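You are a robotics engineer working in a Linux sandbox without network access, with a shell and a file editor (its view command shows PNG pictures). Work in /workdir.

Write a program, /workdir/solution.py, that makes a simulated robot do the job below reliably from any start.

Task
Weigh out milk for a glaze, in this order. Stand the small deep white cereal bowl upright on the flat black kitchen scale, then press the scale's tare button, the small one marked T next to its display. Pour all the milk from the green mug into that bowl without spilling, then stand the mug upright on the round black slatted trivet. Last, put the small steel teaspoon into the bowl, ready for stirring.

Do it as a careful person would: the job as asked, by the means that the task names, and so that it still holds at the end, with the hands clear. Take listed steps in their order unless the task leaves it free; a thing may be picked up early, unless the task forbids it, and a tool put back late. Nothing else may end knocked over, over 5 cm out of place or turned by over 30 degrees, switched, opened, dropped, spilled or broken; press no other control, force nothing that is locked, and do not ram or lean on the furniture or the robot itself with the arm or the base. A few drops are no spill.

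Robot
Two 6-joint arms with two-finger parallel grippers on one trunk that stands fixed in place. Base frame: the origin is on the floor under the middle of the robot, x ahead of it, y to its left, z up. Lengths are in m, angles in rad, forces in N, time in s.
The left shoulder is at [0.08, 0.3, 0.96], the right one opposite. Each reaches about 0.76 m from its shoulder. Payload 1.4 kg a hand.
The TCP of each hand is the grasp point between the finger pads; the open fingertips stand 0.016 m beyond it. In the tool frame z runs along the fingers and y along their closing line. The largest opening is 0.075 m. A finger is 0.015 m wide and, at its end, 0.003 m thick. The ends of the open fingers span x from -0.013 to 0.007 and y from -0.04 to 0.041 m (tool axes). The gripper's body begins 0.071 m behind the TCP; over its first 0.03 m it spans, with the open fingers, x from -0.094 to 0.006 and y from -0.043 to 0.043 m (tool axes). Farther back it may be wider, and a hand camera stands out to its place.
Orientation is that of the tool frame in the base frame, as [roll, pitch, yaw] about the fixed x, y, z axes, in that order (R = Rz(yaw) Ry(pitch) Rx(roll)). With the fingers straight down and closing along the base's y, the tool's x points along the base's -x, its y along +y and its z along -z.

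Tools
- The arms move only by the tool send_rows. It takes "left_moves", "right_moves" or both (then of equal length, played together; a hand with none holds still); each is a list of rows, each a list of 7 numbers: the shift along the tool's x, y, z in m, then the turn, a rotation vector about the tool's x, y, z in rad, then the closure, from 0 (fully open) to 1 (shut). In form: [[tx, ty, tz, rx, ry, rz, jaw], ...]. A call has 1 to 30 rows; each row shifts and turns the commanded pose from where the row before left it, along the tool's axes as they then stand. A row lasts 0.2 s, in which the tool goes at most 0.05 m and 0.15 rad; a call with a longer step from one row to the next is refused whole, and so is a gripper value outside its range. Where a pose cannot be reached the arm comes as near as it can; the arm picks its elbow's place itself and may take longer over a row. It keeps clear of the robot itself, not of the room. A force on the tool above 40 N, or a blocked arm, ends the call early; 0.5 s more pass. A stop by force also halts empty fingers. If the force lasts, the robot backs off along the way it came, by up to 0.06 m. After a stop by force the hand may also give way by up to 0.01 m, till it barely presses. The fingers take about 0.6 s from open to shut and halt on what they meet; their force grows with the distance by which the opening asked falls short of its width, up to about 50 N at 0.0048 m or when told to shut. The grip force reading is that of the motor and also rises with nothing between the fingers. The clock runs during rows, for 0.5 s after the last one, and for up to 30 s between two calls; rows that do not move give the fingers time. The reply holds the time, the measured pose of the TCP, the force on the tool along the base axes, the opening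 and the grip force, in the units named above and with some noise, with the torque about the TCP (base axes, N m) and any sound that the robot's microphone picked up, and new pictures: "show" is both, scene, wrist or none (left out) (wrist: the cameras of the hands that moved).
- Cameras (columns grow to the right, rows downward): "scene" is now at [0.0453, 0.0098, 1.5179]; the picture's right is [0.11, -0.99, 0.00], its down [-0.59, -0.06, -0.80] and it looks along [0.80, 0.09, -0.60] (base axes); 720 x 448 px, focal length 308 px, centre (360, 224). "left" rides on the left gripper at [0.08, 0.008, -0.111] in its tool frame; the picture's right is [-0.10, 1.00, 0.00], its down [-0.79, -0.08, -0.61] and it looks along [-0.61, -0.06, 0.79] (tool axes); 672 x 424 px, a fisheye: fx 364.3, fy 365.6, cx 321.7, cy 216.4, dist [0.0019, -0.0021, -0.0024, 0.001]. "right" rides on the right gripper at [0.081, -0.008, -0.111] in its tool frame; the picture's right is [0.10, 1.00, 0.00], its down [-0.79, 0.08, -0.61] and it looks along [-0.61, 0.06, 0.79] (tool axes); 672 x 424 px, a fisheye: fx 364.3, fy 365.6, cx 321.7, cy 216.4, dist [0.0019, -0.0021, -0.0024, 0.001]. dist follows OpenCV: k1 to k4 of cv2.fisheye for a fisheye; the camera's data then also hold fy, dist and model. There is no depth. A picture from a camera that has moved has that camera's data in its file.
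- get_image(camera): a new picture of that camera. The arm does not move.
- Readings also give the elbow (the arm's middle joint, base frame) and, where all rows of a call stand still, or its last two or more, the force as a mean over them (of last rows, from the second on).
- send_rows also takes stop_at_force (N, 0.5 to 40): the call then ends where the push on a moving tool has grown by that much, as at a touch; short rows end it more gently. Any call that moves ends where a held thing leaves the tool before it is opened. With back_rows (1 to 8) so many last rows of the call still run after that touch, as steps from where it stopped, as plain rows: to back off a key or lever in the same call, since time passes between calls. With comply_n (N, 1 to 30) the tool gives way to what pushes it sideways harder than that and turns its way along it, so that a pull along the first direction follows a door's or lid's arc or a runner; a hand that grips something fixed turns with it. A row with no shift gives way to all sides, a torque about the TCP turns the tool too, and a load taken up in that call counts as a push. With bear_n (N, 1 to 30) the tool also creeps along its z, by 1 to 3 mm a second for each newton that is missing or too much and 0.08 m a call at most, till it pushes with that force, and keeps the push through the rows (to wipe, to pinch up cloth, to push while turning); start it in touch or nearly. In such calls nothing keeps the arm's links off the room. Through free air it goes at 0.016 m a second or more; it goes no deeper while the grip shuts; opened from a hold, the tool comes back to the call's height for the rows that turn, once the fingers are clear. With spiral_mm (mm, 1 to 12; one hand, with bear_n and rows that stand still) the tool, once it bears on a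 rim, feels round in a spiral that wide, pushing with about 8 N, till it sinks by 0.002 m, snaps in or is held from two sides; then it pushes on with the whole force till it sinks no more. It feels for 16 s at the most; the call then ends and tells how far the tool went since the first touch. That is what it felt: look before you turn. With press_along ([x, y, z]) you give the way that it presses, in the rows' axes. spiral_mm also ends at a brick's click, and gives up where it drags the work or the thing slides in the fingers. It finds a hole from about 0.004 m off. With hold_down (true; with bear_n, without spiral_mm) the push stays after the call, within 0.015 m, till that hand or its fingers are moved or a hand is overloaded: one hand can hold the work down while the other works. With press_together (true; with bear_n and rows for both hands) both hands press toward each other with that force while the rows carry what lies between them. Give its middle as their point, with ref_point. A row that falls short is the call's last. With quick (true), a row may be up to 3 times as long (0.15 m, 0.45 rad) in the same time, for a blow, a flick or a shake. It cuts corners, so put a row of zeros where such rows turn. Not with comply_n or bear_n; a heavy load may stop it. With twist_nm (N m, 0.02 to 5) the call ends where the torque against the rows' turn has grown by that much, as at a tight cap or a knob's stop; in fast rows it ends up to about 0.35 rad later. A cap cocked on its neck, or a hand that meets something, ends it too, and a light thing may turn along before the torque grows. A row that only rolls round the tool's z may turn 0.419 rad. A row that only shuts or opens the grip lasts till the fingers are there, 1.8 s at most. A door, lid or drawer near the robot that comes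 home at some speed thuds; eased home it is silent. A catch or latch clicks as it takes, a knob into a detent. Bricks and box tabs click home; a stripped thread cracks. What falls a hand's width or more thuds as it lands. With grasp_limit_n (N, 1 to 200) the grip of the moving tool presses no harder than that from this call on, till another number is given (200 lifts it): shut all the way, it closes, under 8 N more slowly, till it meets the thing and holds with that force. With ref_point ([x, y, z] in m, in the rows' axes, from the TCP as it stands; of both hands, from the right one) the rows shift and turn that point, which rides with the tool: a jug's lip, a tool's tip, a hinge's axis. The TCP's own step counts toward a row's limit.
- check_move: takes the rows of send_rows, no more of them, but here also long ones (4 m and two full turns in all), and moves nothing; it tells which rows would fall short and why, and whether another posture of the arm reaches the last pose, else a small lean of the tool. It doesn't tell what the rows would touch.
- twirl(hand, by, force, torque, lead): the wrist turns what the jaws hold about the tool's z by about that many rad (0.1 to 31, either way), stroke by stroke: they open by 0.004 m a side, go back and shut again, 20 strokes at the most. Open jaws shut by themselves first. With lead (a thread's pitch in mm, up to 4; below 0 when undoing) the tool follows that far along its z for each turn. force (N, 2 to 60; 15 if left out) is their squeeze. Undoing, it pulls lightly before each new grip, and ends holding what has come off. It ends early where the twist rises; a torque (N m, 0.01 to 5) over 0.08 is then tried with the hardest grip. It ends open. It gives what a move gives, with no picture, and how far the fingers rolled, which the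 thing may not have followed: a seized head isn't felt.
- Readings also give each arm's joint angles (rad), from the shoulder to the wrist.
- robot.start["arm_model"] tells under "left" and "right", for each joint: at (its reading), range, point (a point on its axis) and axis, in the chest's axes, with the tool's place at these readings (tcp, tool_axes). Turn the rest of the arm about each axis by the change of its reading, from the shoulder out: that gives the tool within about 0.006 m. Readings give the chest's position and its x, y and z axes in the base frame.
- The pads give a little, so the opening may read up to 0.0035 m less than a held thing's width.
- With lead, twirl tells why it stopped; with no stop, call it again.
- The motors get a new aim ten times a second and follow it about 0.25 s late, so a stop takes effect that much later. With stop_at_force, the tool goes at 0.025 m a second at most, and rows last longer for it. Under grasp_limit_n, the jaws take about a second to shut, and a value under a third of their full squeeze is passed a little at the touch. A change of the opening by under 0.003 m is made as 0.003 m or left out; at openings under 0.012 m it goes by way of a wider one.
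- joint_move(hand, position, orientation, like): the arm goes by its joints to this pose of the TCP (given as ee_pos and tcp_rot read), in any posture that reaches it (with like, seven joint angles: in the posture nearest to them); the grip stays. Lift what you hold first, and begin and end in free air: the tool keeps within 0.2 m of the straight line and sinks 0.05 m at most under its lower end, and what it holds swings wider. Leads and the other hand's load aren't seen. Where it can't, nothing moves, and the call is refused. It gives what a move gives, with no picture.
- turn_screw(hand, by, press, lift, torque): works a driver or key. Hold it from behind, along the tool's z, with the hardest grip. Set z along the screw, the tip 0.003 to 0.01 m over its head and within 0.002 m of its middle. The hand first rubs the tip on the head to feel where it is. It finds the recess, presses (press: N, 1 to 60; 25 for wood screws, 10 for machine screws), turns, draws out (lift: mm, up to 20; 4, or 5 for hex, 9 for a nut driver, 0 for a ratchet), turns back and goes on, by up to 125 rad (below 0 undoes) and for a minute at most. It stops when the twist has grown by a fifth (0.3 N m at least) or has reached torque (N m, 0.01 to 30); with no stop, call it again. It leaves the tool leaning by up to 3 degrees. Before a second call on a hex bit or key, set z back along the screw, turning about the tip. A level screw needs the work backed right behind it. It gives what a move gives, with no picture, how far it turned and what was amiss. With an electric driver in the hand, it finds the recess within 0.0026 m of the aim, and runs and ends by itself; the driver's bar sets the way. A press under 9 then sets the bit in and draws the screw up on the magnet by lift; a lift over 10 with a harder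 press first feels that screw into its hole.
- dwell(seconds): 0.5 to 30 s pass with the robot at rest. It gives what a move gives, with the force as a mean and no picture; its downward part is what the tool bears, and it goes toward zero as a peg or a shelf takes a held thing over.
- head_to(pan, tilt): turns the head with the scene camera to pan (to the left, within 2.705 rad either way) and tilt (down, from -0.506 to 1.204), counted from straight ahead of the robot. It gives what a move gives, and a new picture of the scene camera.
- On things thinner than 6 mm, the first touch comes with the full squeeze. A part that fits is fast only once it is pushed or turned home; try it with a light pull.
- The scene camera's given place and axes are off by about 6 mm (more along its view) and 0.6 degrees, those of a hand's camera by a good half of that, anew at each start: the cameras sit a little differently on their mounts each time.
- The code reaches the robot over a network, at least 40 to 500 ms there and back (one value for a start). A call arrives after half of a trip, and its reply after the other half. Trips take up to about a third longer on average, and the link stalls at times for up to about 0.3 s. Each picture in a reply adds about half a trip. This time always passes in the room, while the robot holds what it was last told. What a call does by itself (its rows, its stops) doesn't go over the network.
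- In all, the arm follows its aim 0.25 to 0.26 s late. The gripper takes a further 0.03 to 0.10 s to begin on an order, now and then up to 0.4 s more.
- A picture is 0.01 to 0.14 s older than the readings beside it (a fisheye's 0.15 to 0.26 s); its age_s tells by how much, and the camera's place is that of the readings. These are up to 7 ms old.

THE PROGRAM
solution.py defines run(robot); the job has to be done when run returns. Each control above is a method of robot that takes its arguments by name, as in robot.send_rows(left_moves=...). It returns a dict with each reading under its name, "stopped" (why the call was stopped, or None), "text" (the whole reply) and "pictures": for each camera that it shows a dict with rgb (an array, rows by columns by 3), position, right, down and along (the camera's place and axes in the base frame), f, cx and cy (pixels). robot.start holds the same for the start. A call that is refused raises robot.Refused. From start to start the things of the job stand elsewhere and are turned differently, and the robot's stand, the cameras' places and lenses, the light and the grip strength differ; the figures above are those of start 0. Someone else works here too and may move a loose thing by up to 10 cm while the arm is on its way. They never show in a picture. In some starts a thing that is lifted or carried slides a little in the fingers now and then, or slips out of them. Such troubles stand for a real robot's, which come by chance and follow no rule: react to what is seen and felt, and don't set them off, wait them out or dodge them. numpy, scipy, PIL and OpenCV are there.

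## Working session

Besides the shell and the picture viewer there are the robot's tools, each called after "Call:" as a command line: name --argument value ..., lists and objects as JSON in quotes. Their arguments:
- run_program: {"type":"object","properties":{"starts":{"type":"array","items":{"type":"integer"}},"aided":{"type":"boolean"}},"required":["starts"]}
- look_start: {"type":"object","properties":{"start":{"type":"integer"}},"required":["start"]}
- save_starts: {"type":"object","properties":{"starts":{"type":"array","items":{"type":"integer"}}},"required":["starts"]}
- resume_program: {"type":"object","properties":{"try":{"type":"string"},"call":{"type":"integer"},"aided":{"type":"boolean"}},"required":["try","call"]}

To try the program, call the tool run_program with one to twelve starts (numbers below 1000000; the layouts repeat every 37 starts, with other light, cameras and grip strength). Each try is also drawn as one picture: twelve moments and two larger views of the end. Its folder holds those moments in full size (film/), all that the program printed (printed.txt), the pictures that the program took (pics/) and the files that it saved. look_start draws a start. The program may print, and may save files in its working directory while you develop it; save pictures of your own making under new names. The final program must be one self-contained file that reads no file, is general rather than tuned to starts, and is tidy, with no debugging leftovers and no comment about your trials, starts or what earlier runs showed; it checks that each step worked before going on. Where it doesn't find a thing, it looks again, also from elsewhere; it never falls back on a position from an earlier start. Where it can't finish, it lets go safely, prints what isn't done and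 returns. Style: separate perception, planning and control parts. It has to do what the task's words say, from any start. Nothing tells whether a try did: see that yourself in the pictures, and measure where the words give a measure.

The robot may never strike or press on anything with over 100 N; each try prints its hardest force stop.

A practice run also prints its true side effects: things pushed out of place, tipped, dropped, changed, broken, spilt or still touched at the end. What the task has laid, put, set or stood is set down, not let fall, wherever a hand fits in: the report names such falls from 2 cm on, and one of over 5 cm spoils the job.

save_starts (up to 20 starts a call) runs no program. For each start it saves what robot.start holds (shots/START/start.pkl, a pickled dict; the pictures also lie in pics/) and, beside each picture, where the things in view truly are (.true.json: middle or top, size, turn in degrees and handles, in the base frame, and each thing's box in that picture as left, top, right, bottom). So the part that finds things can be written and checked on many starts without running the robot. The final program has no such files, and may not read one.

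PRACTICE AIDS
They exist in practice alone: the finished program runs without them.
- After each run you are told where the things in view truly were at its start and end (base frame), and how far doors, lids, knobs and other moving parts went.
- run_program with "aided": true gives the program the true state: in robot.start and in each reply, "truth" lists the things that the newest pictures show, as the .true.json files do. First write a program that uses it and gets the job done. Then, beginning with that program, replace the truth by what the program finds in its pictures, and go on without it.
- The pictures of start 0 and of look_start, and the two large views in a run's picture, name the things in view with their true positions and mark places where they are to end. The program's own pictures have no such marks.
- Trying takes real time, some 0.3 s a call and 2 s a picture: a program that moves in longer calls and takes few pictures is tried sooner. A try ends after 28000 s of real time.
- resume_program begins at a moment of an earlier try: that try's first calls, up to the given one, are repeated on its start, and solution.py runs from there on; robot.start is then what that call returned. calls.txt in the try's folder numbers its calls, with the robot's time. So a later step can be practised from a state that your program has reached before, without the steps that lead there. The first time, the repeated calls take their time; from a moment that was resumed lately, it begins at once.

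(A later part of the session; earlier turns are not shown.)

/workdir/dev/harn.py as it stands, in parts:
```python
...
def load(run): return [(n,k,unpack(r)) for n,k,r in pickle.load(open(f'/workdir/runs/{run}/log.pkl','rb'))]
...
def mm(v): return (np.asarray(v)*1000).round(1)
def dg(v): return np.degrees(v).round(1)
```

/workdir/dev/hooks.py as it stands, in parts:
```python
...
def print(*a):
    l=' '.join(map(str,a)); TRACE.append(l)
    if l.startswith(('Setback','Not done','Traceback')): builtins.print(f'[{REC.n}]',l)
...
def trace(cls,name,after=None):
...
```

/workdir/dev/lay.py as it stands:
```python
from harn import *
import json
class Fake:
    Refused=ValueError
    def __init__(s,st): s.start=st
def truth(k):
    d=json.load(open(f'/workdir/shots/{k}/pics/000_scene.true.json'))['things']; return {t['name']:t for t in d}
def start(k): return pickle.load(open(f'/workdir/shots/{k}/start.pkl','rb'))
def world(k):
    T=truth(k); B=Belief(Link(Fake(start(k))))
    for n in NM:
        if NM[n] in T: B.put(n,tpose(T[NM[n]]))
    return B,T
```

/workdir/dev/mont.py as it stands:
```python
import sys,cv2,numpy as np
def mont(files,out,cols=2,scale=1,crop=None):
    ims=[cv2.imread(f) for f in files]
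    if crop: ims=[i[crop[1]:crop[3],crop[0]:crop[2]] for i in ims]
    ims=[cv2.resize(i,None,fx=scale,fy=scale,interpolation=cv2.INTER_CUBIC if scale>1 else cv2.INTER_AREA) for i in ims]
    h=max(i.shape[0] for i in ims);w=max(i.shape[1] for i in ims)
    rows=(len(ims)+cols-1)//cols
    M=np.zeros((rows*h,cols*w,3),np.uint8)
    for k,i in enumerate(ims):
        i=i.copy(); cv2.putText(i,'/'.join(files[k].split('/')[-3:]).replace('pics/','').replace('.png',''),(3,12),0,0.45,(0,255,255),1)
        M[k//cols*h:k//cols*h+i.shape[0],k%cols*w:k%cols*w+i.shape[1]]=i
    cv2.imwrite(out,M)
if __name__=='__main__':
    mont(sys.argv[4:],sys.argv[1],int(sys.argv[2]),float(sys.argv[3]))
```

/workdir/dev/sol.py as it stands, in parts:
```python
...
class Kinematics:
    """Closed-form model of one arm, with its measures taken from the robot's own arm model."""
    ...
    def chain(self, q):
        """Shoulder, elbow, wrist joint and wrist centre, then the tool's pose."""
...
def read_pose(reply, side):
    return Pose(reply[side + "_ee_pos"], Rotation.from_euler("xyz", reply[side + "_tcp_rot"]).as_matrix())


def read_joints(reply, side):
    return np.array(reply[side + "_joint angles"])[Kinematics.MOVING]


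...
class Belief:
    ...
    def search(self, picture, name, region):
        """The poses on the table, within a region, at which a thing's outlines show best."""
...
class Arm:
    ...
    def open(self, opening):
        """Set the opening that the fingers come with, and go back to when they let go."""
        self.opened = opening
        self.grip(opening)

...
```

```bash
cd /workdir && cat src/c_find.py && cat dev/build.sh dev/mk.sh dev/pr.sh dev/ed.py && cat dev/hooks.py
```

```text
SPOON_BOWL_AT = 0.047
SPOON_REACH = 0.73
SPOON_SCORE = 0.15


def spoon_scores(belief, picture, places, yaws):
    """For each pose, how much a spoon's shape stands out from the table round it, as steel or as a
    dark line. Shapes that run on beyond the spoon's ends count less."""
    gap = max(0.003, 2.5 / picture.camera.pixels_per_metre(places.mean(0)))
    x = np.linspace(-0.066, 0.066, 23)
    half, z = np.interp(x, SPOON[:, 0], SPOON[:, 1]), np.interp(x, SPOON[:, 0], SPOON[:, 2])
    lines = [np.column_stack([x, y, z]) for y in (-half - gap, -0.6 * half, 0 * half, 0.6 * half, half + gap)]
    ends = [SPOON[end] * [1, 0, 1] + [sign * (gap + extra), 0, 0]
            for sign, end in ((-1, 0), (1, -1)) for extra in (0.002, 0.008, 0.016)]
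    shape, beyond = placed(np.vstack(lines), places, yaws), placed(np.array(ends), places, yaws)
    ridge, overrun = -0.1, 0.0
    for kind in ("steel", "dark"):
        across, seen = (array.reshape(len(places), 5, -1) for array in picture.values(kind, shape))
        flanks = across[:, [0, 4]]
        ridge = np.clip(across[:, 1:4] - flanks.max(1, keepdims=True), ridge, 0.3)
        table = np.median(flanks, axis=(1, 2))[:, None]
        overrun = np.clip(picture.values(kind, beyond)[0] - table - 0.08, overrun, 0.3)
    ridge = ridge.mean(1) * seen.all(1)
    overrun *= belief.gaps(beyond, ["table", "spoon"]) > 0.012
    return 0.5 * (ridge[:, x < 0.026].mean(1) + ridge[:, x > 0.026].mean(1)) - 0.7 * overrun.mean(1)


def find_spoon(belief, picture, region):
    """The pose of the teaspoon within a region, or None. Patches of steel suggest where its bowl is;
    those on other things, or far beyond the arm's reach, do not count."""
    grid = table_grid(region, 0.003)
    steel, seen = picture.values("steel", grid + 0.01 * UP)
    patches = (cv2.GaussianBlur(steel, (0, 0), 2.5) - cv2.GaussianBlur(steel, (0, 0), 7)) * seen
    peaks = (patches == cv2.dilate(patches, np.ones((7, 7)))) & (patches > 0.03)
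    centres = grid[peaks][np.argsort(-patches[peaks])]
    centres = centres[belief.unhidden(centres + 0.01 * UP, picture.camera.pose.p, OUTLINED)]

    def best_near(guess, step, yaw_step, yaw_count):
        _, centre, yaw = guess
        steps = np.array(list(product(range(-2, 3), range(-2, 3), range(-yaw_count, yaw_count + 1))))
        yaws, centres = yaw + yaw_step * steps[:, 2], centre + step * steps * [1, 1, 0]
        places = centres - SPOON_BOWL_AT * np.column_stack([np.cos(yaws), np.sin(yaws), 0 * yaws])
        scores = spoon_scores(belief, picture, places, yaws) - (places[:, 0] > SPOON_REACH)
        k = np.argmax(scores)
        return scores[k], centres[k], yaws[k]

    guesses = [best_near((0.0, centre, 0.0), 0.004, rad(4), 45) for centre in centres[:40]]
    guesses = [best_near(best_near(guess, 0.002, rad(1.5), 4), 0.0007, rad(0.5), 3)
               for guess in sorted(guesses, key=lambda guess: -guess[0])[:4]]
    score, centre, yaw = max(guesses, key=lambda guess: guess[0], default=(0.0, None, None))
    return upright(centre - SPOON_BOWL_AT * heading(yaw), yaw) if score > SPOON_SCORE else None


def steel_in_bowl(belief, picture):
    """The share of the white bowl's mouth through which something thin and dark shows."""
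    steps = np.arange(-0.062, 0.0621, 0.001)
    grid = np.stack(np.meshgrid(steps, steps, [BOWL_H]), axis=-1)[:, :, 0]
    values, seen = picture.values("bright", belief.thing("bowl") @ grid)
    inside = seen & (np.hypot(grid[..., 0], grid[..., 1]) < 0.058)
    strokes = cv2.morphologyEx(np.where(inside, values, values.min()), cv2.MORPH_BLACKHAT, np.ones((25, 25), np.uint8))
    return float(np.sum(inside & (strokes > 0.15)) / max(inside.sum(), 1))


HANDLE_YAWS = rad(np.arange(-180, 180, 2))


def handle_votes(belief, picture):
    """For each way that the mug may face, how well the picture shows a handle there: as green
    where it would stand out from the mug, and as a lighter band where it would lie before it."""
    mug, eye = belief.thing("mug"), picture.camera.pose.p
    points = placed(spread(MUG_HANDLE, 14, closed=False), mug.p[None], HANDLE_YAWS)
    glaze, seen = picture.values("glaze", points)
    stands_out = seen & belief.unhidden(points, eye, ("mug", "bowl"), behind=0.12)
    before = seen & ~stands_out & belief.unhidden(points, eye, ("mug", "bowl")) & (points[..., 2] > mug.p[2] + 0.05)
    aside = 0.011 * unit(np.cross(UP, mug.p - eye))
    left, middle, right = (picture.values("bright", points + k * aside)[0] for k in (-1, 0, 1))
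    band = np.clip((middle - np.maximum(left, right)) / 0.1, -0.3, 1) * (glaze > 0)
    return (np.clip(glaze / 0.12, -1, 1) * stands_out + (band - 0.2) * before).sum(1)


def handle_yaw(votes):
    """The way that the mug faces, by the votes of its pictures, or None if they do not tell."""
    weights = np.exp(0.5 * (votes - votes.max()))
    mean = weights @ np.exp(1j * HANDLE_YAWS) / weights.sum()
    return float(np.angle(mean)) if votes.max() > -2 and abs(mean) > 0.99 else None


def display_width(belief, picture):
    """The share of the scale's display that its text spans, or None if the display is not in plain view."""
    xs, ys = np.linspace(-0.45, 0.45, 91), np.linspace(-0.33, 0.33, 16)
    grid = np.stack(np.meshgrid(xs * DISPLAY_W, ys * DISPLAY_D, [0.0]), axis=-1)[:, :, 0]
    points = belief.thing("scale") @ (grid + DISPLAY_AT)
    values, seen = picture.values("bright", points)
    seen &= belief.unhidden(points, picture.camera.pose.p, ("mug", "bowl"))
    strokes = cv2.morphologyEx(values, cv2.MORPH_BLACKHAT, np.ones((1, 17), np.uint8))
    ink = np.sort(strokes, axis=0)[-2]
    width = float(np.ptp(xs[ink >= 0.35 * ink.max()]))
    return width if seen.all() and ink.max() > 0.12 and width > 0.38 else None
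#!/bin/bash
# usage: build.sh ['python config line']
cd /workdir; bash dev/mk.sh; python - "$1" <<'P'
import sys
open('solution.py','w').write(open('dev/sol.py').read()+open('dev/hooks.py').read().replace('#CONFIG',sys.argv[1]))
P
python -m py_compile solution.py && python -m pyflakes dev/sol.py 2>/dev/null; true
#!/bin/bash
cd /workdir; cat src/[a-z]_*.py > dev/sol.py
#!/bin/bash
# compact view of a run's prints: pr.sh RUN [from [to]] (call numbers)
d=$(ls -d /workdir/runs/$1*|head -1); f=$d/trace.txt; [ -f $f ] || f=$d/printed.txt
python3 - $f ${2:-0} ${3:-9999} <<'P'
import sys,re
n=0
for l in open(sys.argv[1]):
    m=re.match(r'\[ *(\d+)',l); n=int(m.group(1)) if m else n
    if int(sys.argv[2])<=n<=int(sys.argv[3]) and 'stops so far' not in l:
        l=l.rstrip().replace("'","").replace(', ',' ')
        if ' | ' in l and 'locate' not in l:
            a,b=l.split(' | '); keep=[x for x in re.findall(r'\w+\*? \[[^]]*\](?: tilt)?(?: -?[\d.]+)?',b) if '*' in x or x.startswith('scale') or (x.startswith('mug') and 'right' in a)]
            l=a+' | '+' '.join(keep)
        elif 'locate' in l: l=l.split(' | ')[0]
        print(l[:170].replace('trivet:','t').replace('scale:','s').replace('bowl:','b').replace('mug:','m'))
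P
def sub(f,a,b):
    f='/workdir/'+f; s=open(f).read(); assert s.count(a)==1,(f,a,s.count(a)); open(f,'w').write(s.replace(a,b))
def between(f,a,b,new):
    f='/workdir/'+f; s=open(f).read(); assert s.count(a)==1,(a,s.count(a)); i=s.index(a); j=s.index(b,i) if b else len(s); open(f,'w').write(s[:i]+new+s[j:])


# ---------------- development hooks ----------------
import pickle, time, functools, traceback, os
NM={'scale':'kitchen scale','bowl':'cereal bowl','mug':'mug','trivet':'trivet','spoon':'teaspoon'}
import builtins
TRACE=[]
def print(*a):
    l=' '.join(map(str,a)); TRACE.append(l)
    if l.startswith(('Setback','Not done','Traceback')): builtins.print(f'[{REC.n}]',l)
def tpose(t):
    a=rad(t['yaw']); c=np.array([*t['centre'][:2],t['foot_top_z'][0]])
    return upright(c-(0.019*heading(a) if t['name']=='mug' else 0),a)
def mm(v): return (np.asarray(v)*1000).round(1).tolist()
def dg(v): return np.degrees(v).round(1).tolist()
def pack(r):
    r=dict(r); r['pictures']={c:{**p,'rgb':cv2.imencode('.png',p['rgb'])[1]} for c,p in r.get('pictures',{}).items()}; return r
class Rec:
    def __init__(s,robot,base=0): s._r=robot; s.base=base; s.start=robot.start; s.Refused=robot.Refused; s.log=[('start',{},pack(robot.start))]; s.truth={t['name']:t for t in robot.start.get('truth') or []}; s.fresh=s.truth; s.t=0
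    @property
    def n(s): return s.base+len(s.log)-1
    def __getattr__(s,n):
        def f(**k):
            try: r=getattr(s._r,n)(**k)
            except s.Refused as e:
                s.log.append(('refused',k,{'text':str(e)})); raise
            s.log.append((n,k,pack(r))); s.fresh={t['name']:t for t in r.get('truth') or []}; s.truth.update(s.fresh); s.t=r.get('t',s.t)
            for l in r['text'].split('\n'):
                if not l.startswith(('t:','left_','right_','chest','head','left joints','right joints')) and n not in('get_image','head_to'): print(f'      #{s.n}>',l[:160])
            return r
        return f
    def save(s): pickle.dump(s.log,open('log.pkl','wb'))
REC=None; DEPTH=[0]; OVER=True
def say(*a): print(f'[{REC.n:3d} {REC.t:5.0f}]'+' '*DEPTH[0],*a)
def show(v):
    if isinstance(v,Arm): return v.side
    if isinstance(v,Pose): return f'{mm(v.p)}'
    if callable(v): return 'f'
    if isinstance(v,np.ndarray): return str(v.round(3).tolist())
    return str(v)
def trace(cls,name,after=None):
    f=getattr(cls,name)
    @functools.wraps(f)
    def g(self,*a,**k):
        say(name,*map(show,a)); DEPTH[0]+=1
        try:
            r=f(self,*a,**k)
            if after: say('->',after(self,r,*a))
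            return r
        finally: DEPTH[0]-=1
    setattr(cls,name,g)
def errs(B):
    o=[]
    for n in NM:
        t=REC.fresh.get(NM[n])
        if B.knows(n) and t:
            P=B.thing(n)
            if n in B.carrier:
                c=P@{'bowl':[0,0,.034],'mug':[.019,0,.0475],'spoon':[0,0,.007]}[n]; o.append(f'{n}* {mm(c-t["centre"])} tilt {dg(P.tilt)}')
            else:
                T=tpose(t); o.append(f'{n} {mm((P.p-T.p)[:2])}'+(f' {dg(wrap(P.yaw-T.yaw))}' if n in('scale','mug','spoon') else ''))
    return ' '.join(o)
def overlay(B,pic):
    if not OVER: return
    im=B.link.reply['pictures'][pic.source]['rgb'][...,::-1].copy(); im[pic.free<.5]=im[pic.free<.5]//4*3
    pts=[]
    for n in OUTLINED:
        if B.knows(n): pts+=[o.seen(pic.camera,P)[0] for o,P in B.curves(pic,n)]
    if B.knows('spoon'): pts.append(pic.camera.project(B.thing('spoon')@(SPOON*[1,0,1])))
    if B.knows('mug'): pts.append(pic.camera.project(B.thing('mug')@MUG_HANDLE))
    if pic.source!='scene': pts+=[o.seen(pic.camera,P)[0][::2] for o,P in B.curves(pic,'fingers')]
    for u in np.vstack(pts) if pts else []: cv2.circle(im,tuple(np.round(np.clip(u,-1e4,1e4)).astype(int).tolist()),1,(0,0,255),-1)
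    cv2.putText(im,f'{REC.n} {pic.source}',(5,18),0,.6,(255,255,0),2)
    cv2.imwrite(f'ov_{REC.n:03d}.jpg',im,[1,90])
_update=Belief.update
def update(self,pic):
    h=self.hand(pic.source) if pic.source!='scene' else None
    s=_update(self,pic); overlay(self,pic)
    say(pic.source,{k:round(float(v),2) for k,v in s.items() if v is not None},*(['hand',mm(self.hand(pic.source).p-h.p),dg(norm(h.twist_to(self.hand(pic.source))[:3]))] if h else []),'|',errs(self))
    return s
Belief.update=update
_locate=Belief.locate
def locate(self,pic,name,region):
    r=_locate(self,pic,name,region); overlay(self,pic)
    x=''
    if r: P=self.thing(name); x=f'{mm(P.p)} {dg(P.yaw)} '+('%.2f'%(spoon_scores(self,pic,P.p[None],np.array([P.yaw]))[0] if name=='spoon' else self.support(pic,name)))
    say('locate',name,r,x,'|',errs(self) if r else ''); return r
Belief.locate=locate
def spy(name,fmt):
    f=globals()[name]
    def g(*a,**k):
        t0=time.process_time(); r=f(*a,**k); x=fmt(r,*a)
        if x is not None: say(name,x,'(%.1fs)'%(time.process_time()-t0))
        return r
    globals()[name]=g
pit=lambda P:dg(np.arcsin(-P.R[2,2]))
spy('steel_in_bowl',lambda r,*a:str(r))
spy('display_width',lambda r,*a:str(r))
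spy('handle_yaw',lambda r,v:f'{r and dg(r)} max {v.max():.1f} at {dg(HANDLE_YAWS[np.argmax(v)])}')
spy('plan_bowl_grasp',lambda r,*a:f'pitch {pit(r)}')
spy('plan_press',lambda r,*a:f'{r[0]} pitch {pit(r[1])}')
spy('plan_mug_turn',lambda r,p,*a:f'pitch {pit(r[0])} at {mm(r[0].p)} turn {dg(wrap(r[1].yaw-p.belief.thing("mug").yaw))} move {mm(r[1].p-p.belief.thing("mug").p)}')
spy('plan_set_down',lambda r,p,n,s:f'pitch {pit(r)} lean {dg((r@p.belief.in_hand(n)).tilt)} slide {mm(p.belief.slide(n))}')
spy('pouring_pitches',lambda r,*a:dg(r))
spy('plan_spoon_grasp',lambda r,*a:f'pitch {pit(r)}')
spy('plan_spoon_rest',lambda r,p:f'pitch {pit(r)} slope {dg(np.arcsin(-(r@p.belief.in_hand("spoon")).R[2,0]))}')
for n in ['survey','view','find_handle','set_down','withdraw','turn_mug','take_mug','take_spoon','recover','put_all_back','put_all_down']: trace(Job,n)
trace(Job,'reach_for',lambda s,r,arm,name,grasp,o:f'pitch {pit(grasp)} off {mm((s.belief.thing(name)@grasp).inverse()@arm.pose.p)} {dg(norm(arm.pose.twist_to(s.belief.thing(name)@grasp)[:3]))}')
trace(Job,'lift',lambda s,r,arm,*a:f'opening {mm(arm.opening)} weight {arm.weight:.1f}')
_follow=Arm.follow
def follow(self,*a,**k):
    _follow(self,*a,**k); e=self.aimed.twist_to(self.pose)
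    if norm(e[3:])>.008: say('lag',self.side,mm(e[3:]),dg(read_joints(self.link.reply,self.side)-self.aim),'lead',dg(self.lead+self.bias))
Arm.follow=follow
_grip=Arm.grip
def grip(self,o,force=200):
    _grip(self,o,force)
    if o<.07 and abs(self.opening-o)>.002: say('grip',mm(o),'->',mm(self.opening))
Arm.grip=grip
STEPS=['begin','stand_bowl','press_tare','pour_milk','stand_mug','lay_spoon']
for n in STEPS:
    def mk(n):
        f=getattr(Job,n)
        def g(self):
            B=self.belief
            st=dict(mean=B.mean,cov=B.cov,anchor={k:(v.p,v.R) for k,v in B.anchor.items()},carrier=B.carrier,last=B.last_joints,reply={k:v for k,v in self.link.reply.items() if k!='pictures'},
                job={k:v for k,v in self.__dict__.items() if isinstance(v,(int,float,bool,str))},taken={k:(v.p,v.R) for k,v in self.taken_from.items()},
                arms=[{k:((v.p,v.R) if isinstance(v,Pose) else v) for k,v in a.__dict__.items() if k not in('link','belief','plan','kinematics')} for a in self.arms])
            pickle.dump(st,open(f'ck_{REC.n:03d}_{n}.pkl','wb')); say('=====',n)
            return f(self)
        setattr(Job,n,g)
    mk(n)
RESUME=None; UNTIL=None
#CONFIG
class Until(Exception): pass
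def run(robot):
    global REC
    t0=time.process_time()
    if RESUME:
        st=pickle.load(open(RESUME,'rb')); nm=os.path.basename(RESUME)[:-4].split('_',2); REC=Rec(robot,int(nm[1])); REC.start={**st['reply'],**robot.start}
        job=Job(REC); B=job.belief; B.mean,B.cov,B.carrier,B.last_joints=st['mean'],st['cov'],st['carrier'],st['last']; B.anchor={k:Pose(*v) for k,v in st['anchor'].items()}
        job.__dict__.update(st['job']); job.taken_from={k:Pose(*v) for k,v in st['taken'].items()}
        for a,d in zip(job.arms,st['arms']): a.__dict__.update({k:(Pose(*v) if k=='command' else v) for k,v in d.items()})
        for n in STEPS[:STEPS.index(nm[2])]: setattr(job,n,lambda:None)
    else:
        REC=Rec(robot); job=Job(REC)
    if UNTIL:
        for n in STEPS[STEPS.index(UNTIL)+1:]: setattr(job,n,lambda:None)
    try: job.do()
    except Exception: print(traceback.format_exc())
    finally: REC.save()
    say('cpu %.0f'%(time.process_time()-t0)); open('trace.txt','w').write('\n'.join(TRACE)+'\n'); builtins.print(TRACE[-1])
```

```bash
cd /workdir && cat dev/t_plan.py dev/harn.py dev/hold.py dev/p_strength.py; ls dev runs | head -120
```

```text
from lay import *
import sys,time
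for k in map(int,sys.argv[1:]) if sys.argv[1:] else range(37):
    B,T=world(k); L,R=Planner('left',B),Planner('right',B); t0=time.time(); o=[k]
    try:
        spot=bowl_spot(B); g=plan_bowl_grasp(L,spot); o+=['bowl pitch',int(np.degrees(np.arcsin(-g.R[2,2])))]
        B.put('bowl',upright(spot)); p=plan_press([L,R]); o+=[p[0]]
        ps=pouring_pitches(R); po=Pour(R,handle_grasp(ps[0]).inverse()); o+=['r',round(R.kinematics.distance(spot),3),len(ps),mm(po.margin)]
        for i in range(6):
            m=B.thing('mug'); g=plan_handle_grasp(R,m,ps,sorted(range(-32,33,8),key=abs))
            if g: o+=['HANDLE',int(round(np.degrees(wrap(azimuth(g.R[:,2])-np.pi)))),int(round(np.degrees(np.arcsin(-g.R[2,2]))))]; break
            pin,goal=plan_mug_turn(R,ps); o+=['T(%d/%d,%d,%d)'%(round(np.degrees(np.arcsin(-pin.R[2,2]))),round(1000*(pin@[.003,0,.017])@heading(azimuth(pin.R[:,2]))),round(np.degrees(wrap(goal.yaw-m.yaw))),1000*norm(goal.p-m.p))]; B.put('mug',goal)
        B.put('mug',B.thing('trivet').shifted(.018*UP))
        g=plan_spoon_grasp(L)
        B.forget('spoon'); B.anchor['spoon']=g.inverse(); B.carrier['spoon']='left'
        r=B.thing('bowl')@plan_spoon_rest(L); s=r@g.inverse(); 
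    except Setback as e: o+=['FAIL',str(e)]
    print(*o,'%.0fs'%(time.time()-t0),flush=True)
import pickle,cv2,numpy as np,inspect
from sol import *
NM={'scale':'kitchen scale','bowl':'cereal bowl','mug':'mug','trivet':'trivet','spoon':'teaspoon'}
def tpose(t):
    a=rad(t['yaw']); c=np.array([*t['centre'][:2],t['foot_top_z'][0]])
    return upright(c-(0.019*heading(a) if t['name']=='mug' else 0),a)
def pack(r):
    r=dict(r); r['pictures']={c:{**p,'rgb':cv2.imencode('.png',p['rgb'])[1]} for c,p in r.get('pictures',{}).items()}; return r
def unpack(r):
    r=dict(r); r['pictures']={c:{**p,'rgb':cv2.imdecode(p['rgb'],1)} for c,p in r.get('pictures',{}).items()}; return r
class Rec:
    def __init__(s,robot): s._r=robot; s.start=robot.start; s.Refused=robot.Refused; s.log=[('start',{},pack(robot.start))]; s.truth={t['name']:t for t in robot.start.get('truth',[])}
    def __getattr__(s,n):
        def f(**k):
            r=getattr(s._r,n)(**k); s.log.append((n,k,pack(r))); s.truth.update({t['name']:t for t in r.get('truth') or []})
            for l in r['text'].split('\n'):
                if not l.startswith(('t:','left_','right_','chest','head','left joints','right joints')) and n!='get_image': print(f'    #{len(s.log)-1}>',l[:200])
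            return r
        return f
    def save(s): pickle.dump(s.log,open('log.pkl','wb'))
def load(run): return [(n,k,unpack(r)) for n,k,r in pickle.load(open(f'/workdir/runs/{run}/log.pkl','rb'))]
def overlay(B,pic,names):
    im=cv2.resize(pic.reply['pictures'][pic.source]['rgb'][...,::-1],None,fx=1,fy=1).copy(); im[pic.free<.5]//=2
    for n in names:
        if n=='fingers' or B.knows(n):
            for o,P in B.curves(pic,n):
                for u in o.seen(pic.camera,P)[0]: cv2.circle(im,tuple(np.round(np.clip(u,-1e4,1e4)).astype(int).tolist()),1,(0,0,255),-1)
    return im
def mm(v): return (np.asarray(v)*1000).round(1)
def dg(v): return np.degrees(v).round(1)
from harn import *
import sys,glob
L=pickle.load(open(glob.glob(f'/workdir/runs/{sys.argv[1]}*')[0]+'/log.pkl','rb')); side=sys.argv[2]; off=int(sys.argv[6]) if len(sys.argv)>6 else 0
for i in range(int(sys.argv[4]),int(sys.argv[5])+1):
    n,k,r=L[i-off]; s={t['name']:t for t in r.get('truth') or []}.get(NM[sys.argv[3]])
    if n=='get_image' or side+'_ee_pos' not in r: continue
    H=read_pose(r,side)
    print(i,n[:4],len(k.get(side+'_moves',[])),r['t'],mm(H.p).astype(int),'pitch',dg(np.arcsin(-H.R[2,2])),mm(r[side+'_opening']),int(r[side+'_finger_force']),r.get('heard') or '',s and f"{s['centre']} {s['yaw']} tilt {s['tilt']} foot {s['foot_top_z'][0]} in hand {mm(H.inverse()@np.array(s['centre'])).astype(int)}")
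def probe(self):
    arm=self.right; B=self.belief
    def T():
        return REC.truth['mug']
    def tr(tag):
        t=T(); H=read_pose(self.link.reply,'right'); say('   ',tag,'open',mm(arm.opening),'force',self.link.reply['right_finger_force'],'tilt',t['tilt'],'foot',t['foot_top_z'][0],'yaw',t['yaw'],'in hand',mm(H.inverse()@np.array(t['centre'])),'pitch',pit(H))
    self.survey('bowl','mug'); self.find_handle(arm)
    self.left.travel(self.left.plan.viewpoint(B.thing('mug')@[0.055,0,0.065],rad(12),rad(-5),rad(85)).shifted([-0.02,0.01,0.01]))
    for k,(pitch,x,z) in enumerate(CASES):
      try:
        say('CASE',pitch,x,z)
        m=B.thing('mug'); g=tool_at(np.array([x,0,z])/1000,np.pi,rad(pitch))
        B.locate(self.snap('right'),'mug',region_round(m.p,0.05)); B.turn_to('mug',rad(T()['yaw']))
        self.reach_for(arm,'mug',g,MUG_OPENING); tr('before')
        for o in (0.03,0.02): arm.grip(o)
        pose=B.thing('mug'); arm.grip(0.0); tr('shut'); hand=arm.aimed
        self.link.call('get_image',camera='left')
        arm.weight_at=arm.aimed.inverse()@(pose.p+0.04*UP)
        arm.line(arm.aimed.shifted(0.022*UP),speed=0.03,weight=3.8); arm.bear(arm.weigh()); tr('lifted'); t0=T()['tilt']
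        for f in (32,25,20,16,11,6):
            arm.send([[0.0]*6+[1.0]]*4,grasp_limit_n=f); tr(f'limit {f}')
            if T()['tilt']>t0+9: break
        self.link.call('get_image',camera='left')
        arm.line(hand.shifted(0.001*UP),speed=0.02); arm.bear(0.0); arm.grip(MUG_OPENING); tr('open')
        B.put('mug',tpose(T()))
        arm.line(stood_off(arm.aimed),speed=0.03)
      except Setback as e:
        say('SETBACK',e); arm.weight=0; arm.catch_up(); arm.grip(MUG_OPENING); arm.line(stood_off(arm.aimed),speed=0.03); arm.anchor()
Job.pour_milk=probe
Job.stand_bowl=Job.press_tare=lambda s:None
UNTIL='pour_milk'; Job.TRIES=1; Job.recover=lambda s:None
dev:
__pycache__
ba.py
build.sh
calib.py
calls.py
ed.py
errm.py
exp.py
fing.py
h.py
harn.py
hold.py
hooks.py
kin.py
lay.py
mk.sh
mont.py
ortho.py
p_strength.py
p_wall.py
pics.py
pourtest.py
pr.sh
showcmd.py
sol.py
sol_old.py
solution_018.py
solution_028.py
spoonshape.py
src_018
src_old
t_block.py
t_cam.py
t_disp.py
t_fing.py
t_hand.py
t_in.py
t_j.py
t_j2.py
t_lag.py
t_plan.py
t_rest.py
t_rim.py
t_scene.py
t_slide.py
t_sp0.py
t_sp2.py
t_sp3.py
t_spoon.py
t_view.py
tab.py
vis.py
x.py

runs:
003_start4
004_start4
005_start4
006_start14
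006_start7
007_start14
008_start14
009_start14
009_start7
010_start7
011_start14
012_start14
013_start7
014_start7
015_start7
016_start7
017_start7
018_start0
018_start14
018_start19
018_start30
019_start30
020_start30
021_start30
022_start30
023_start30
024_start30
025_start30
026_start14
027_start19
028_start14
028_start19
028_start2
028_start30
028_start31
028_start36
029_start30
030_start7
031_start7
032_start7
```

```bash
cd /workdir && cp -r src dev/src_028 && ls runs/028_start30 | head -30; grep -n "take_spoon" runs/028_start30/printed.txt runs/028_start14/printed.txt | head; cat runs/028_start30/*.txt | grep -i "lean" | head -5
```

```text
calls.txt
ck_000_begin.pkl
ck_004_stand_bowl.pkl
ck_037_press_tare.pkl
ck_055_pour_milk.pkl
ck_090_pour_milk.pkl
ck_139_stand_mug.pkl
ck_154_lay_spoon.pkl
ck_177_lay_spoon.pkl
ck_192_lay_spoon.pkl
ck_207_lay_spoon.pkl
film
film.png
log.pkl
ov_005.jpg
ov_007.jpg
ov_010.jpg
ov_014.jpg
ov_016.jpg
ov_023.jpg
ov_024.jpg
ov_027.jpg
ov_028.jpg
ov_037.jpg
ov_039.jpg
ov_042.jpg
ov_047.jpg
ov_052.jpg
ov_056.jpg
ov_058.jpg
runs/028_start30/printed.txt:167:[154   249] take_spoon
runs/028_start30/printed.txt:217:[183   306] take_spoon
runs/028_start30/printed.txt:247:[198   339] take_spoon
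runs/028_start30/printed.txt:277:[213   372] take_spoon
runs/028_start14/printed.txt:131:[193   386] take_spoon
runs/028_start14/printed.txt:156:[218   453] take_spoon
runs/028_start14/printed.txt:181:[243   520] take_spoon
[ 24    39]  plan_set_down pitch 43.1 lean 0.0 slide 0.0 (0.0s)
[ 28    46]  plan_set_down pitch 43.1 lean 0.0 slide 0.0 (0.0s)
      #118> the right forearm leant on something, up to 6 N
      #121> the right forearm leant on something, up to 5 N
      #123> the right forearm leant on something, up to 5 N
```

```bash
cd /workdir/dev && bash mk.sh && sed -n 167,300p ../runs/028_start30/printed.txt | cut -c1-170 | head -60; python hold.py 028_start30 left spoon 160 177; python - <<'P'
from harn import *
L=pickle.load(open('/workdir/runs/028_start30/log.pkl','rb'))
K=Kinematics(L[0][2],'right')
for i in (114,116,118,121,123):
    r=L[i][2]; q=read_joints(r,'right'); j,t=K.chain(q); print(i,L[i][0],dg(q),[mm(x).astype(int).tolist() for x in j],mm(t.p),dg(np.arcsin(-t.R[2,2])), r['right_elbow'])
for t in L[0][2]['truth']: print(t['name'],t['centre'],t.get('size'))
P
```

```text
[154   249] take_spoon
[154   249]  survey spoon bowl
[155   251]   scene {'scale': 0.79, 'trivet': 1.0, 'bowl': 0.97, 'mug': 0.6} | scale [11.4, -18.0] -1.1 bowl [11.7, -17.7] mug [0.5, -14.3] -2.5 trivet [-0.4, -13.0] spoo
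[155   251]   locate spoon True [508.0, 196.8, 880.0] 85.5 0.27 | scale [11.4, -18.0] -1.1 bowl [11.7, -17.7] mug [0.5, -14.3] -2.5 trivet [-0.4, -13.0] spoon [13.0, -12.
[155   251]  plan_spoon_grasp pitch 69.6 (0.0s)
      #156> stops so far: 1
[157   256]  left {'scale': 1.0, 'bowl': 1.0} hand [1.9, -1.1, -0.5] 0.4 | scale [11.3, -17.9] -1.1 bowl [11.6, -17.5] mug [0.4, -14.1] -2.5 trivet [-0.5, -12.8] spoon [1
[157   256]  locate spoon True [508.4, 204.7, 880.0] 84.0 0.20 | scale [11.3, -17.9] -1.1 bowl [11.6, -17.5] mug [0.4, -14.1] -2.5 trivet [-0.5, -12.8] spoon [13.4, -4.3]
[157   256]  plan_spoon_grasp pitch 69.6 (0.0s)
      #158> stops so far: 1
      #159> stops so far: 1
      #160> stops so far: 1
      #161> stops so far: 1
      #162> stops so far: 1
[162   265]  grip 22.0 -> 24.9
      #163> stops so far: 1
      #164> stops so far: 1
      #165> stops so far: 1
[165   269]  lag left [-7.1, 1.8, 6.2] [0.5, -0.7, 0.5, 1.7, 1.0, 1.4] lead [0.1, 0.7, 0.6, -0.5, 0.1, 0.3]
[165   269]  lift left spoon 0.0
      #166> stops so far: 2, the hardest at 40 N
      #166> stopped in row 2 (left hand): the force on the tool passed its limit at 40 N (the readings are from after the stop); the commanded pose is now the measured on
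Setback: send_rows was stopped: stopped in row 2 (left hand): the force on the tool passed its limit at 40 N (the readings are from after the stop); the commanded pose is
[166   270] recover
      #167> stops so far: 2, the hardest at 40 N
[167   272]  withdraw left
      #168> stops so far: 2, the hardest at 40 N
[168   274]   lag left [35.6, -19.6, -10.6] [-0.2, 0.5, -0.1, -11.2, -0.5, 0.0] lead [0.2, 0.8, -0.6, 0.5, -0.3, 0.3]
      #169> stops so far: 2, the hardest at 40 N
      #170> stops so far: 2, the hardest at 40 N
      #171> stops so far: 2, the hardest at 40 N
      #172> stops so far: 2, the hardest at 40 N
[172   282]  withdraw right
      #173> stops so far: 2, the hardest at 40 N
      #174> stops so far: 2, the hardest at 40 N
      #175> stops so far: 2, the hardest at 40 N
      #176> stops so far: 2, the hardest at 40 N
[176   288]  survey
[177   290]   scene {'scale': 0.78, 'trivet': 1.0, 'bowl': 0.97, 'mug': 0.6} | scale [11.3, -17.9] -1.1 bowl [11.6, -17.6] mug [0.4, -14.1] -2.5 trivet [-0.5, -12.8] spoo
[177   290] ===== lay_spoon
[177   290] view left bowl 50 -20 70
      #178> stops so far: 2, the hardest at 40 N
[179   294]  left {'scale': 1.0, 'trivet': 0.9, 'bowl': 1.0, 'mug': 0.61} hand [0.4, -0.3, 1.4] 0.4 | scale [11.7, -18.2] -1.1 bowl [11.9, -18.0] mug [-0.3, -14.1] -2.5 t
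[179   294] steel_in_bowl 0.0 (0.0s)
[179   294] view left bowl 50 20 -70
      #180> stops so far: 2, the hardest at 40 N
[181   301]  left {'scale': 1.0, 'bowl': 1.0} hand [-1.0, 0.1, -0.4] 0.2 | scale [11.9, -18.3] -1.1 bowl [12.0, -18.0] mug [-0.2, -14.2] -2.5 trivet [-0.5, -13.0] spoon [
[181   301] steel_in_bowl 0.0 (0.0s)
      #182> stops so far: 2, the hardest at 40 N
      #183> stops so far: 2, the hardest at 40 N
[183   306] take_spoon
[183   306]  survey spoon bowl
[184   307]   scene {'scale': 0.78, 'trivet': 1.0, 'bowl': 0.97, 'mug': 0.51} | scale [11.8, -18.3] -1.1 bowl [12.0, -18.1] mug [-0.1, -14.2] -2.5 trivet [-0.6, -13.0] sp
[184   307]   locate spoon True [408.4, 334.8, 880.0] -98.5 0.17 | scale [11.8, -18.3] -1.1 bowl [12.0, -18.1] mug [-0.1, -14.2] -2.5 trivet [-0.6, -13.0] spoon [-66.6, 1
[184   307]  plan_spoon_grasp pitch 70.0 (0.0s)
      #185> stops so far: 2, the hardest at 40 N
[186   311]  left {} hand [0.0, 0.0, 0.0] 0.0 | scale [11.8, -18.3] -1.1 bowl [11.9, -18.0] mug [-0.1, -14.2] -2.5 trivet [-0.6, -13.0] spoon [-66.6, 121.8] -169.5
[186   311]  locate spoon False  | 
Setback: the spoon is not where it was.
[186   311] recover
160 send 6 261.9 [495 202 895] pitch 68.1 32.2 0  [0.495, 0.209, 0.887] 86.0 tilt 0 foot 0.88 in hand [ 2 -1 10]
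161 send 5 263.6 [495 201 895] pitch 68.3 32.2 0  [0.495, 0.209, 0.887] 86.0 tilt 0 foot 0.88 in hand [ 3 -1 10]
162 send 2 264.9 [492 202 895] pitch 68.2 24.9 13  [0.495, 0.209, 0.887] 86.0 tilt 0 foot 0.88 in hand [ 2  1 10]
163 send 2 266.0 [492 202 895] pitch 68.2 24.1 10  [0.495, 0.209, 0.887] 86.0 tilt 0 foot 0.88 in hand [ 2  2 10]
164 send 2 267.7 [488 203 896] pitch 67.9 15.1 3  [0.491, 0.21, 0.887] 84.0 tilt 13 foot 0.877 in hand [ 2  2 11]
165 send 2 268.8 [488 203 896] pitch 67.9 15.1 3  [0.491, 0.21, 0.887] 84.0 tilt 13 foot 0.877 in hand [ 2  2 11]
166 send 2 270.3 [479 206 899] pitch 66.9 2.0 53  [0.482, 0.211, 0.892] 76.0 tilt 90 foot 0.869 in hand [1 2 9]
167 send 2 271.6 [481 205 898] pitch 67.3 31.9 0  [0.475, 0.218, 0.861] 63.0 tilt 54 foot 0.8 in hand [-2 -6 39]
168 send 10 274.4 [514 171 938] pitch 70.0 31.9 0  [0.475, 0.213, 0.863] 71.0 tilt 42 foot 0.81 in hand [ 16 -52  77]
169 send 20 279.1 [ 290  398 1047] pitch 64.6 31.9 0  [0.475, 0.213, 0.863] 71.0 tilt 42 foot 0.81 in hand [ -17 -230  222]
170 join 0 280.0 [ 288  398 1049] pitch 65.0 31.9 0  [0.475, 0.213, 0.863] 71.0 tilt 42 foot 0.81 in hand [ -20 -230  224]
171 send 2 281.3 [ 288  398 1050] pitch 64.8 74.5 0  [0.475, 0.213, 0.863] 71.0 tilt 42 foot 0.81 in hand [ -18 -231  224]
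172 send 0 282.4 [ 288  398 1050] pitch 64.8 74.5 0  [0.475, 0.213, 0.863] 71.0 tilt 42 foot 0.81 in hand [ -18 -231  224]
173 send 0 285.1 [ 288  398 1050] pitch 64.8 74.5 0  [0.475, 0.213, 0.863] 71.0 tilt 42 foot 0.81 in hand [ -18 -231  224]
174 send 0 286.4 [ 288  398 1050] pitch 64.8 74.5 0  [0.475, 0.213, 0.863] 71.0 tilt 42 foot 0.81 in hand [ -18 -231  224]
175 join 0 287.3 [ 288  398 1050] pitch 64.8 74.5 0  [0.475, 0.213, 0.863] 71.0 tilt 42 foot 0.81 in hand [ -18 -231  224]
176 send 0 288.5 [ 288  398 1050] pitch 64.8 74.5 0  [0.475, 0.213, 0.863] 71.0 tilt 42 foot 0.81 in hand [ -18 -231  224]
177 head 0 289.6 [ 288  398 1050] pitch 64.8 74.5 0  [0.475, 0.213, 0.863] 71.0 tilt 42 foot 0.81 in hand [ -18 -231  224]
114 send_rows [ 31.9  69.1  58.8 -57.8  88.7 -93.7] [[77, -289, 960], [286, -159, 1054], [481, -37, 951], [541, 0, 976]] [ 694.7   48.1 1035.9] -19.9 [0.2858, -0.159, 1.0541]
116 send_rows [  31.4   72.3   56.8  -61.9   84.5 -100.6] [[77, -289, 960], [291, -158, 1040], [486, -39, 932], [544, -4, 961]] [ 689.7   52.5 1034.1] -22.7 [0.2918, -0.158, 1.0402]
118 send_rows [  30.7   74.6   53.3  -65.2   79.  -106.1] [[77, -289, 960], [296, -159, 1030], [494, -42, 927], [550, -8, 961]] [ 681.6   57.8 1050.4] -26.8 [0.2959, -0.1601, 1.0299]
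121 send_rows [  31.4   72.4   57.6  -62.3   86.  -101.7] [[77, -289, 960], [292, -158, 1039], [485, -40, 928], [543, -4, 956]] [ 690.4   48.  1028.5] -22.2 [0.2919, -0.1579, 1.0401]
123 send_rows [  31.3   74.7   53.1  -65.3   81.4 -106.7] [[77, -289, 960], [294, -157, 1029], [491, -37, 926], [547, -3, 960]] [ 681.    57.6 1050.8] -27.2 [0.295, -0.157, 1.03]
cereal bowl [0.669, 0.438, 0.914] [0.15, 0.148, 0.068]
kitchen scale [0.713, 0.152, 0.889] [0.17, 0.22, 0.018]
kitchen scale tare button [0.634, 0.088, 0.899] None
mug [0.741, -0.027, 0.927] [0.116, 0.078, 0.095]
trivet [0.586, -0.248, 0.889] [0.18, 0.18, 0.018]
teaspoon [0.495, 0.209, 0.887] [0.14, 0.029, 0.014]
```

```bash
cd /workdir/dev && cat > t_sp4.py <<'P'
from harn import *
import sys,glob,re,os
for d in sorted(glob.glob('/workdir/runs/*')):
    if len(sys.argv)>1 and not any(os.path.basename(d).startswith(a) for a in sys.argv[1:]): continue
    f=d+'/trace.txt' if os.path.exists(d+'/trace.txt') else d+'/printed.txt'
    if not os.path.exists(f) or not os.path.exists(d+'/log.pkl'): continue
    txt=open(f).read(); ns=[int(x) for x in re.findall(r'\[ *(\d+) +\d+\] +lift left spoon',txt)]
    if not ns: continue
    L=pickle.load(open(d+'/log.pkl','rb')); off=int(re.search(r'\[ *(\d+)',txt).group(1))
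    for n in ns:
        print(os.path.basename(d),n)
        for i in range(n-5,n+4):
            if i-off>=len(L): break
            nm,k,r=L[i-off]; s={t['name']:t for t in r.get('truth') or []}.get('teaspoon')
            if 'left_ee_pos' not in r: continue
            H=read_pose(r,'left')
            print('  ',i,nm[:4],len(k.get('left_moves',[])),mm(H.p).astype(int),'yz',dg(H.R[2,1]),mm(r['left_opening']),int(r['left_finger_force']),np.round(r['left_wrist_force']).astype(int),s and f"{s['centre']} {s['yaw']} tilt {s['tilt']} foot {s['foot_top_z']}")
P
python t_sp4.py 018 026 027 028 | cut -c1-140
```

```text
018_start0 220
   215 send 6 [546 152 905] yz 15.3 32.3 0 [ 6 -5  2] [0.552, 0.18, 0.887] 90.0 tilt 5 foot [0.879, 0.895]
   216 send 5 [545 153 904] yz 15.3 32.2 0 [-8  4  0] [0.552, 0.18, 0.887] 90.0 tilt 5 foot [0.879, 0.895]
   217 send 2 [543 151 903] yz 14.4 22.2 0 [-7  4 -1] [0.552, 0.18, 0.887] 90.0 tilt 5 foot [0.879, 0.895]
   218 send 2 [544 151 903] yz 14.5 22.2 0 [ 4 -3  4] [0.552, 0.18, 0.887] 90.0 tilt 5 foot [0.879, 0.895]
   219 send 2 [544 151 902] yz 14.8 14.1 0 [ 6 -4  4] [0.546, 0.181, 0.887] 86.0 tilt 13 foot [0.877, 0.898]
   220 send 2 [544 151 902] yz 14.8 14.1 0 [ 4 -3  4] [0.546, 0.181, 0.887] 86.0 tilt 13 foot [0.877, 0.898]
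   221 send 2 [544 150 902] yz 14.6 6.3 49 [ 5 -5  5] [0.547, 0.18, 0.887] 86.0 tilt 12 foot [0.877, 0.897]
   222 send 5 [546 150 907] yz 15.5 6.3 49 [ 6 -2  2] [0.549, 0.179, 0.891] 86.0 tilt 13 foot [0.88, 0.902]
   223 send 7 [576 133 927] yz 22.7 6.3 50 [-12   7  -6] [0.573, 0.167, 0.896] 86.0 tilt 19 foot [0.88, 0.911]
028_start14 204
   199 send 6 [489 163 897] yz 4.7 31.9 0 [ 7 -5  7] [0.491, 0.18, 0.887] 90.0 tilt 0 foot [0.88, 0.894]
   200 send 5 [489 163 896] yz 4.8 32.0 1 [-6  3  5] [0.491, 0.18, 0.887] 90.0 tilt 0 foot [0.88, 0.894]
   201 send 2 [490 164 896] yz 5.4 24.6 13 [-5  1  5] [0.491, 0.18, 0.887] 90.0 tilt 0 foot [0.88, 0.894]
   202 send 2 [490 164 896] yz 5.6 24.3 12 [-2  1  7] [0.491, 0.18, 0.887] 90.0 tilt 0 foot [0.88, 0.894]
   203 send 2 [489 163 896] yz 5.9 20.5 31 [-6  2  5] [0.491, 0.18, 0.887] 90.0 tilt 0 foot [0.88, 0.894]
   204 send 2 [489 163 896] yz 5.9 20.5 31 [-8  3  5] [0.491, 0.18, 0.887] 90.0 tilt 0 foot [0.88, 0.894]
   205 send 2 [488 163 896] yz 6.0 19.2 45 [-3  1  6] [0.491, 0.18, 0.887] 90.0 tilt 0 foot [0.88, 0.894]
   206 send 5 [488 164 897] yz 6.2 18.9 44 [-4 -1  4] [0.491, 0.18, 0.887] 90.0 tilt 0 foot [0.88, 0.894]
   207 send 2 [486 164 897] yz 4.8 31.8 0 [-7  3  3] [0.491, 0.18, 0.887] 90.0 tilt 0 foot [0.88, 0.894]
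028_start14 229
   224 send 6 [490 167 897] yz 4.7 32.4 0 [ 5 -4  6] [0.491, 0.18, 0.887] 90.0 tilt 0 foot [0.88, 0.894]
   225 send 5 [490 168 896] yz 4.8 32.4 0 [ 1 -1  7] [0.491, 0.18, 0.887] 90.0 tilt 0 foot [0.88, 0.894]
   226 send 2 [491 168 896] yz 5.5 25.2 14 [0 0 6] [0.491, 0.18, 0.887] 90.0 tilt 0 foot [0.88, 0.894]
   227 send 2 [491 168 896] yz 5.5 24.9 12 [ 0 -2  6] [0.491, 0.18, 0.887] 90.0 tilt 0 foot [0.88, 0.894]
   228 send 2 [489 168 896] yz 5.8 21.1 37 [-4  2  4] [0.491, 0.18, 0.887] 90.0 tilt 0 foot [0.88, 0.894]
   229 send 2 [489 168 896] yz 5.8 21.0 36 [-5  2  5] [0.491, 0.18, 0.887] 90.0 tilt 0 foot [0.88, 0.894]
   230 send 2 [488 168 896] yz 5.7 20.1 52 [-5  1  4] [0.491, 0.18, 0.887] 90.0 tilt 0 foot [0.88, 0.894]
   231 send 5 [488 168 897] yz 5.8 20.0 52 [-1  0  3] [0.491, 0.18, 0.887] 90.0 tilt 0 foot [0.88, 0.894]
   232 send 2 [485 168 897] yz 4.4 31.9 0 [-1 -1  4] [0.491, 0.18, 0.887] 90.0 tilt 0 foot [0.88, 0.894]
028_start14 255
   250 send 6 [487 164 897] yz 4.4 32.2 0 [-2  1  2] [0.491, 0.18, 0.887] 90.0 tilt 0 foot [0.88, 0.894]
   251 send 5 [487 163 897] yz 4.4 32.2 0 [ 1 -1  5] [0.491, 0.18, 0.887] 90.0 tilt 0 foot [0.88, 0.894]
   252 send 2 [490 163 897] yz 5.1 23.7 7 [0 0 6] [0.491, 0.18, 0.887] 90.0 tilt 0 foot [0.88, 0.894]
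   253 send 2 [490 163 897] yz 5.1 23.6 7 [-3  2  4] [0.491, 0.18, 0.887] 90.0 tilt 0 foot [0.88, 0.894]
   254 send 2 [486 164 897] yz 4.6 15.3 8 [-3  2  4] [0.488, 0.18, 0.887] 89.0 tilt 13 foot [0.877, 0.898]
   255 send 2 [486 164 897] yz 4.6 15.1 8 [1 0 6] [0.488, 0.18, 0.887] 89.0 tilt 13 foot [0.877, 0.898]
   256 send 2 [482 165 899] yz 3.5 1.9 52 [ 1 -1  6] [0.481, 0.181, 0.891] 95.0 tilt 88 foot [0.87, 0.912]
   257 send 5 [483 165 899] yz 3.5 1.9 51 [-5  2  3] [0.481, 0.18, 0.891] 94.0 tilt 88 foot [0.87, 0.912]
   258 send 7 [487 160 924] yz 4.5 1.9 52 [-9  6 -2] [0.487, 0.175, 0.915] 95.0 tilt 87 foot [0.896, 0.935]
028_start19 340
   335 send 6 [523 252 899] yz -0.9 32.5 0 [8 2 6] [0.521, 0.236, 0.887] -97.0 tilt 0 foot [0.88, 0.894]
   336 send 5 [523 253 898] yz -1.0 32.5 0 [5 2 7] [0.521, 0.236, 0.887] -97.0 tilt 0 foot [0.88, 0.894]
   337 send 2 [521 253 898] yz -0.5 23.0 3 [5 2 8] [0.521, 0.236, 0.887] -97.0 tilt 0 foot [0.88, 0.894]
   338 send 2 [521 253 898] yz -0.6 23.0 3 [4 2 6] [0.521, 0.236, 0.887] -97.0 tilt 0 foot [0.88, 0.894]
   339 send 2 [520 254 898] yz -0.5 14.6 3 [4 2 6] [0.521, 0.236, 0.887] -97.0 tilt 0 foot [0.88, 0.894]
   340 send 2 [520 253 898] yz -0.5 14.6 3 [-1  2  7] [0.521, 0.236, 0.887] -97.0 tilt 0 foot [0.88, 0.894]
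   341 send 2 [520 254 898] yz -0.6 6.2 59 [5 2 7] [0.52, 0.236, 0.887] -96.0 tilt 2 foot [0.879, 0.895]
   342 send 5 [520 253 899] yz -0.6 6.2 58 [-4  0  4] [0.52, 0.236, 0.887] -96.0 tilt 2 foot [0.879, 0.895]
   343 send 7 [522 255 920] yz -0.4 6.2 58 [-7  0 -2] [0.522, 0.238, 0.906] -97.0 tilt 3 foot [0.897, 0.916]
028_start30 165
   160 send 6 [495 202 895] yz 1.8 32.2 0 [ 5 -3  6] [0.495, 0.209, 0.887] 86.0 tilt 0 foot [0.88, 0.894]
   161 send 5 [495 201 895] yz 1.7 32.2 0 [-1  1  5] [0.495, 0.209, 0.887] 86.0 tilt 0 foot [0.88, 0.894]
   162 send 2 [492 202 895] yz 1.5 24.9 13 [-1  0  4] [0.495, 0.209, 0.887] 86.0 tilt 0 foot [0.88, 0.894]
   163 send 2 [492 202 895] yz 1.6 24.1 10 [ 3 -3  7] [0.495, 0.209, 0.887] 86.0 tilt 0 foot [0.88, 0.894]
   164 send 2 [488 203 896] yz 0.8 15.1 3 [ 2 -3  7] [0.491, 0.21, 0.887] 84.0 tilt 13 foot [0.877, 0.898]
   165 send 2 [488 203 896] yz 0.7 15.1 3 [ 0 -2  8] [0.491, 0.21, 0.887] 84.0 tilt 13 foot [0.877, 0.898]
   166 send 2 [479 206 899] yz -1.2 2.0 53 [-1  0  0] [0.482, 0.211, 0.892] 76.0 tilt 90 foot [0.869, 0.914]
   167 send 2 [481 205 898] yz -0.7 31.9 0 [-1  0  0] [0.475, 0.218, 0.861] 63.0 tilt 54 foot [0.8, 0.922]
   168 send 10 [514 171 938] yz 8.3 31.9 0 [-6  4 -2] [0.475, 0.213, 0.863] 71.0 tilt 42 foot [0.81, 0.916]
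```

```bash
cd /workdir && ls runs/028_start14/ov_19* runs/028_start30/ov_15*; python dev/mont.py /tmp/m.png 2 1.0 runs/028_start14/ov_196.jpg runs/028_start30/ov_157.jpg
```

```text
runs/028_start14/ov_193.jpg
runs/028_start14/ov_194.jpg
runs/028_start14/ov_196.jpg
runs/028_start30/ov_154.jpg
runs/028_start30/ov_155.jpg
runs/028_start30/ov_157.jpg
```

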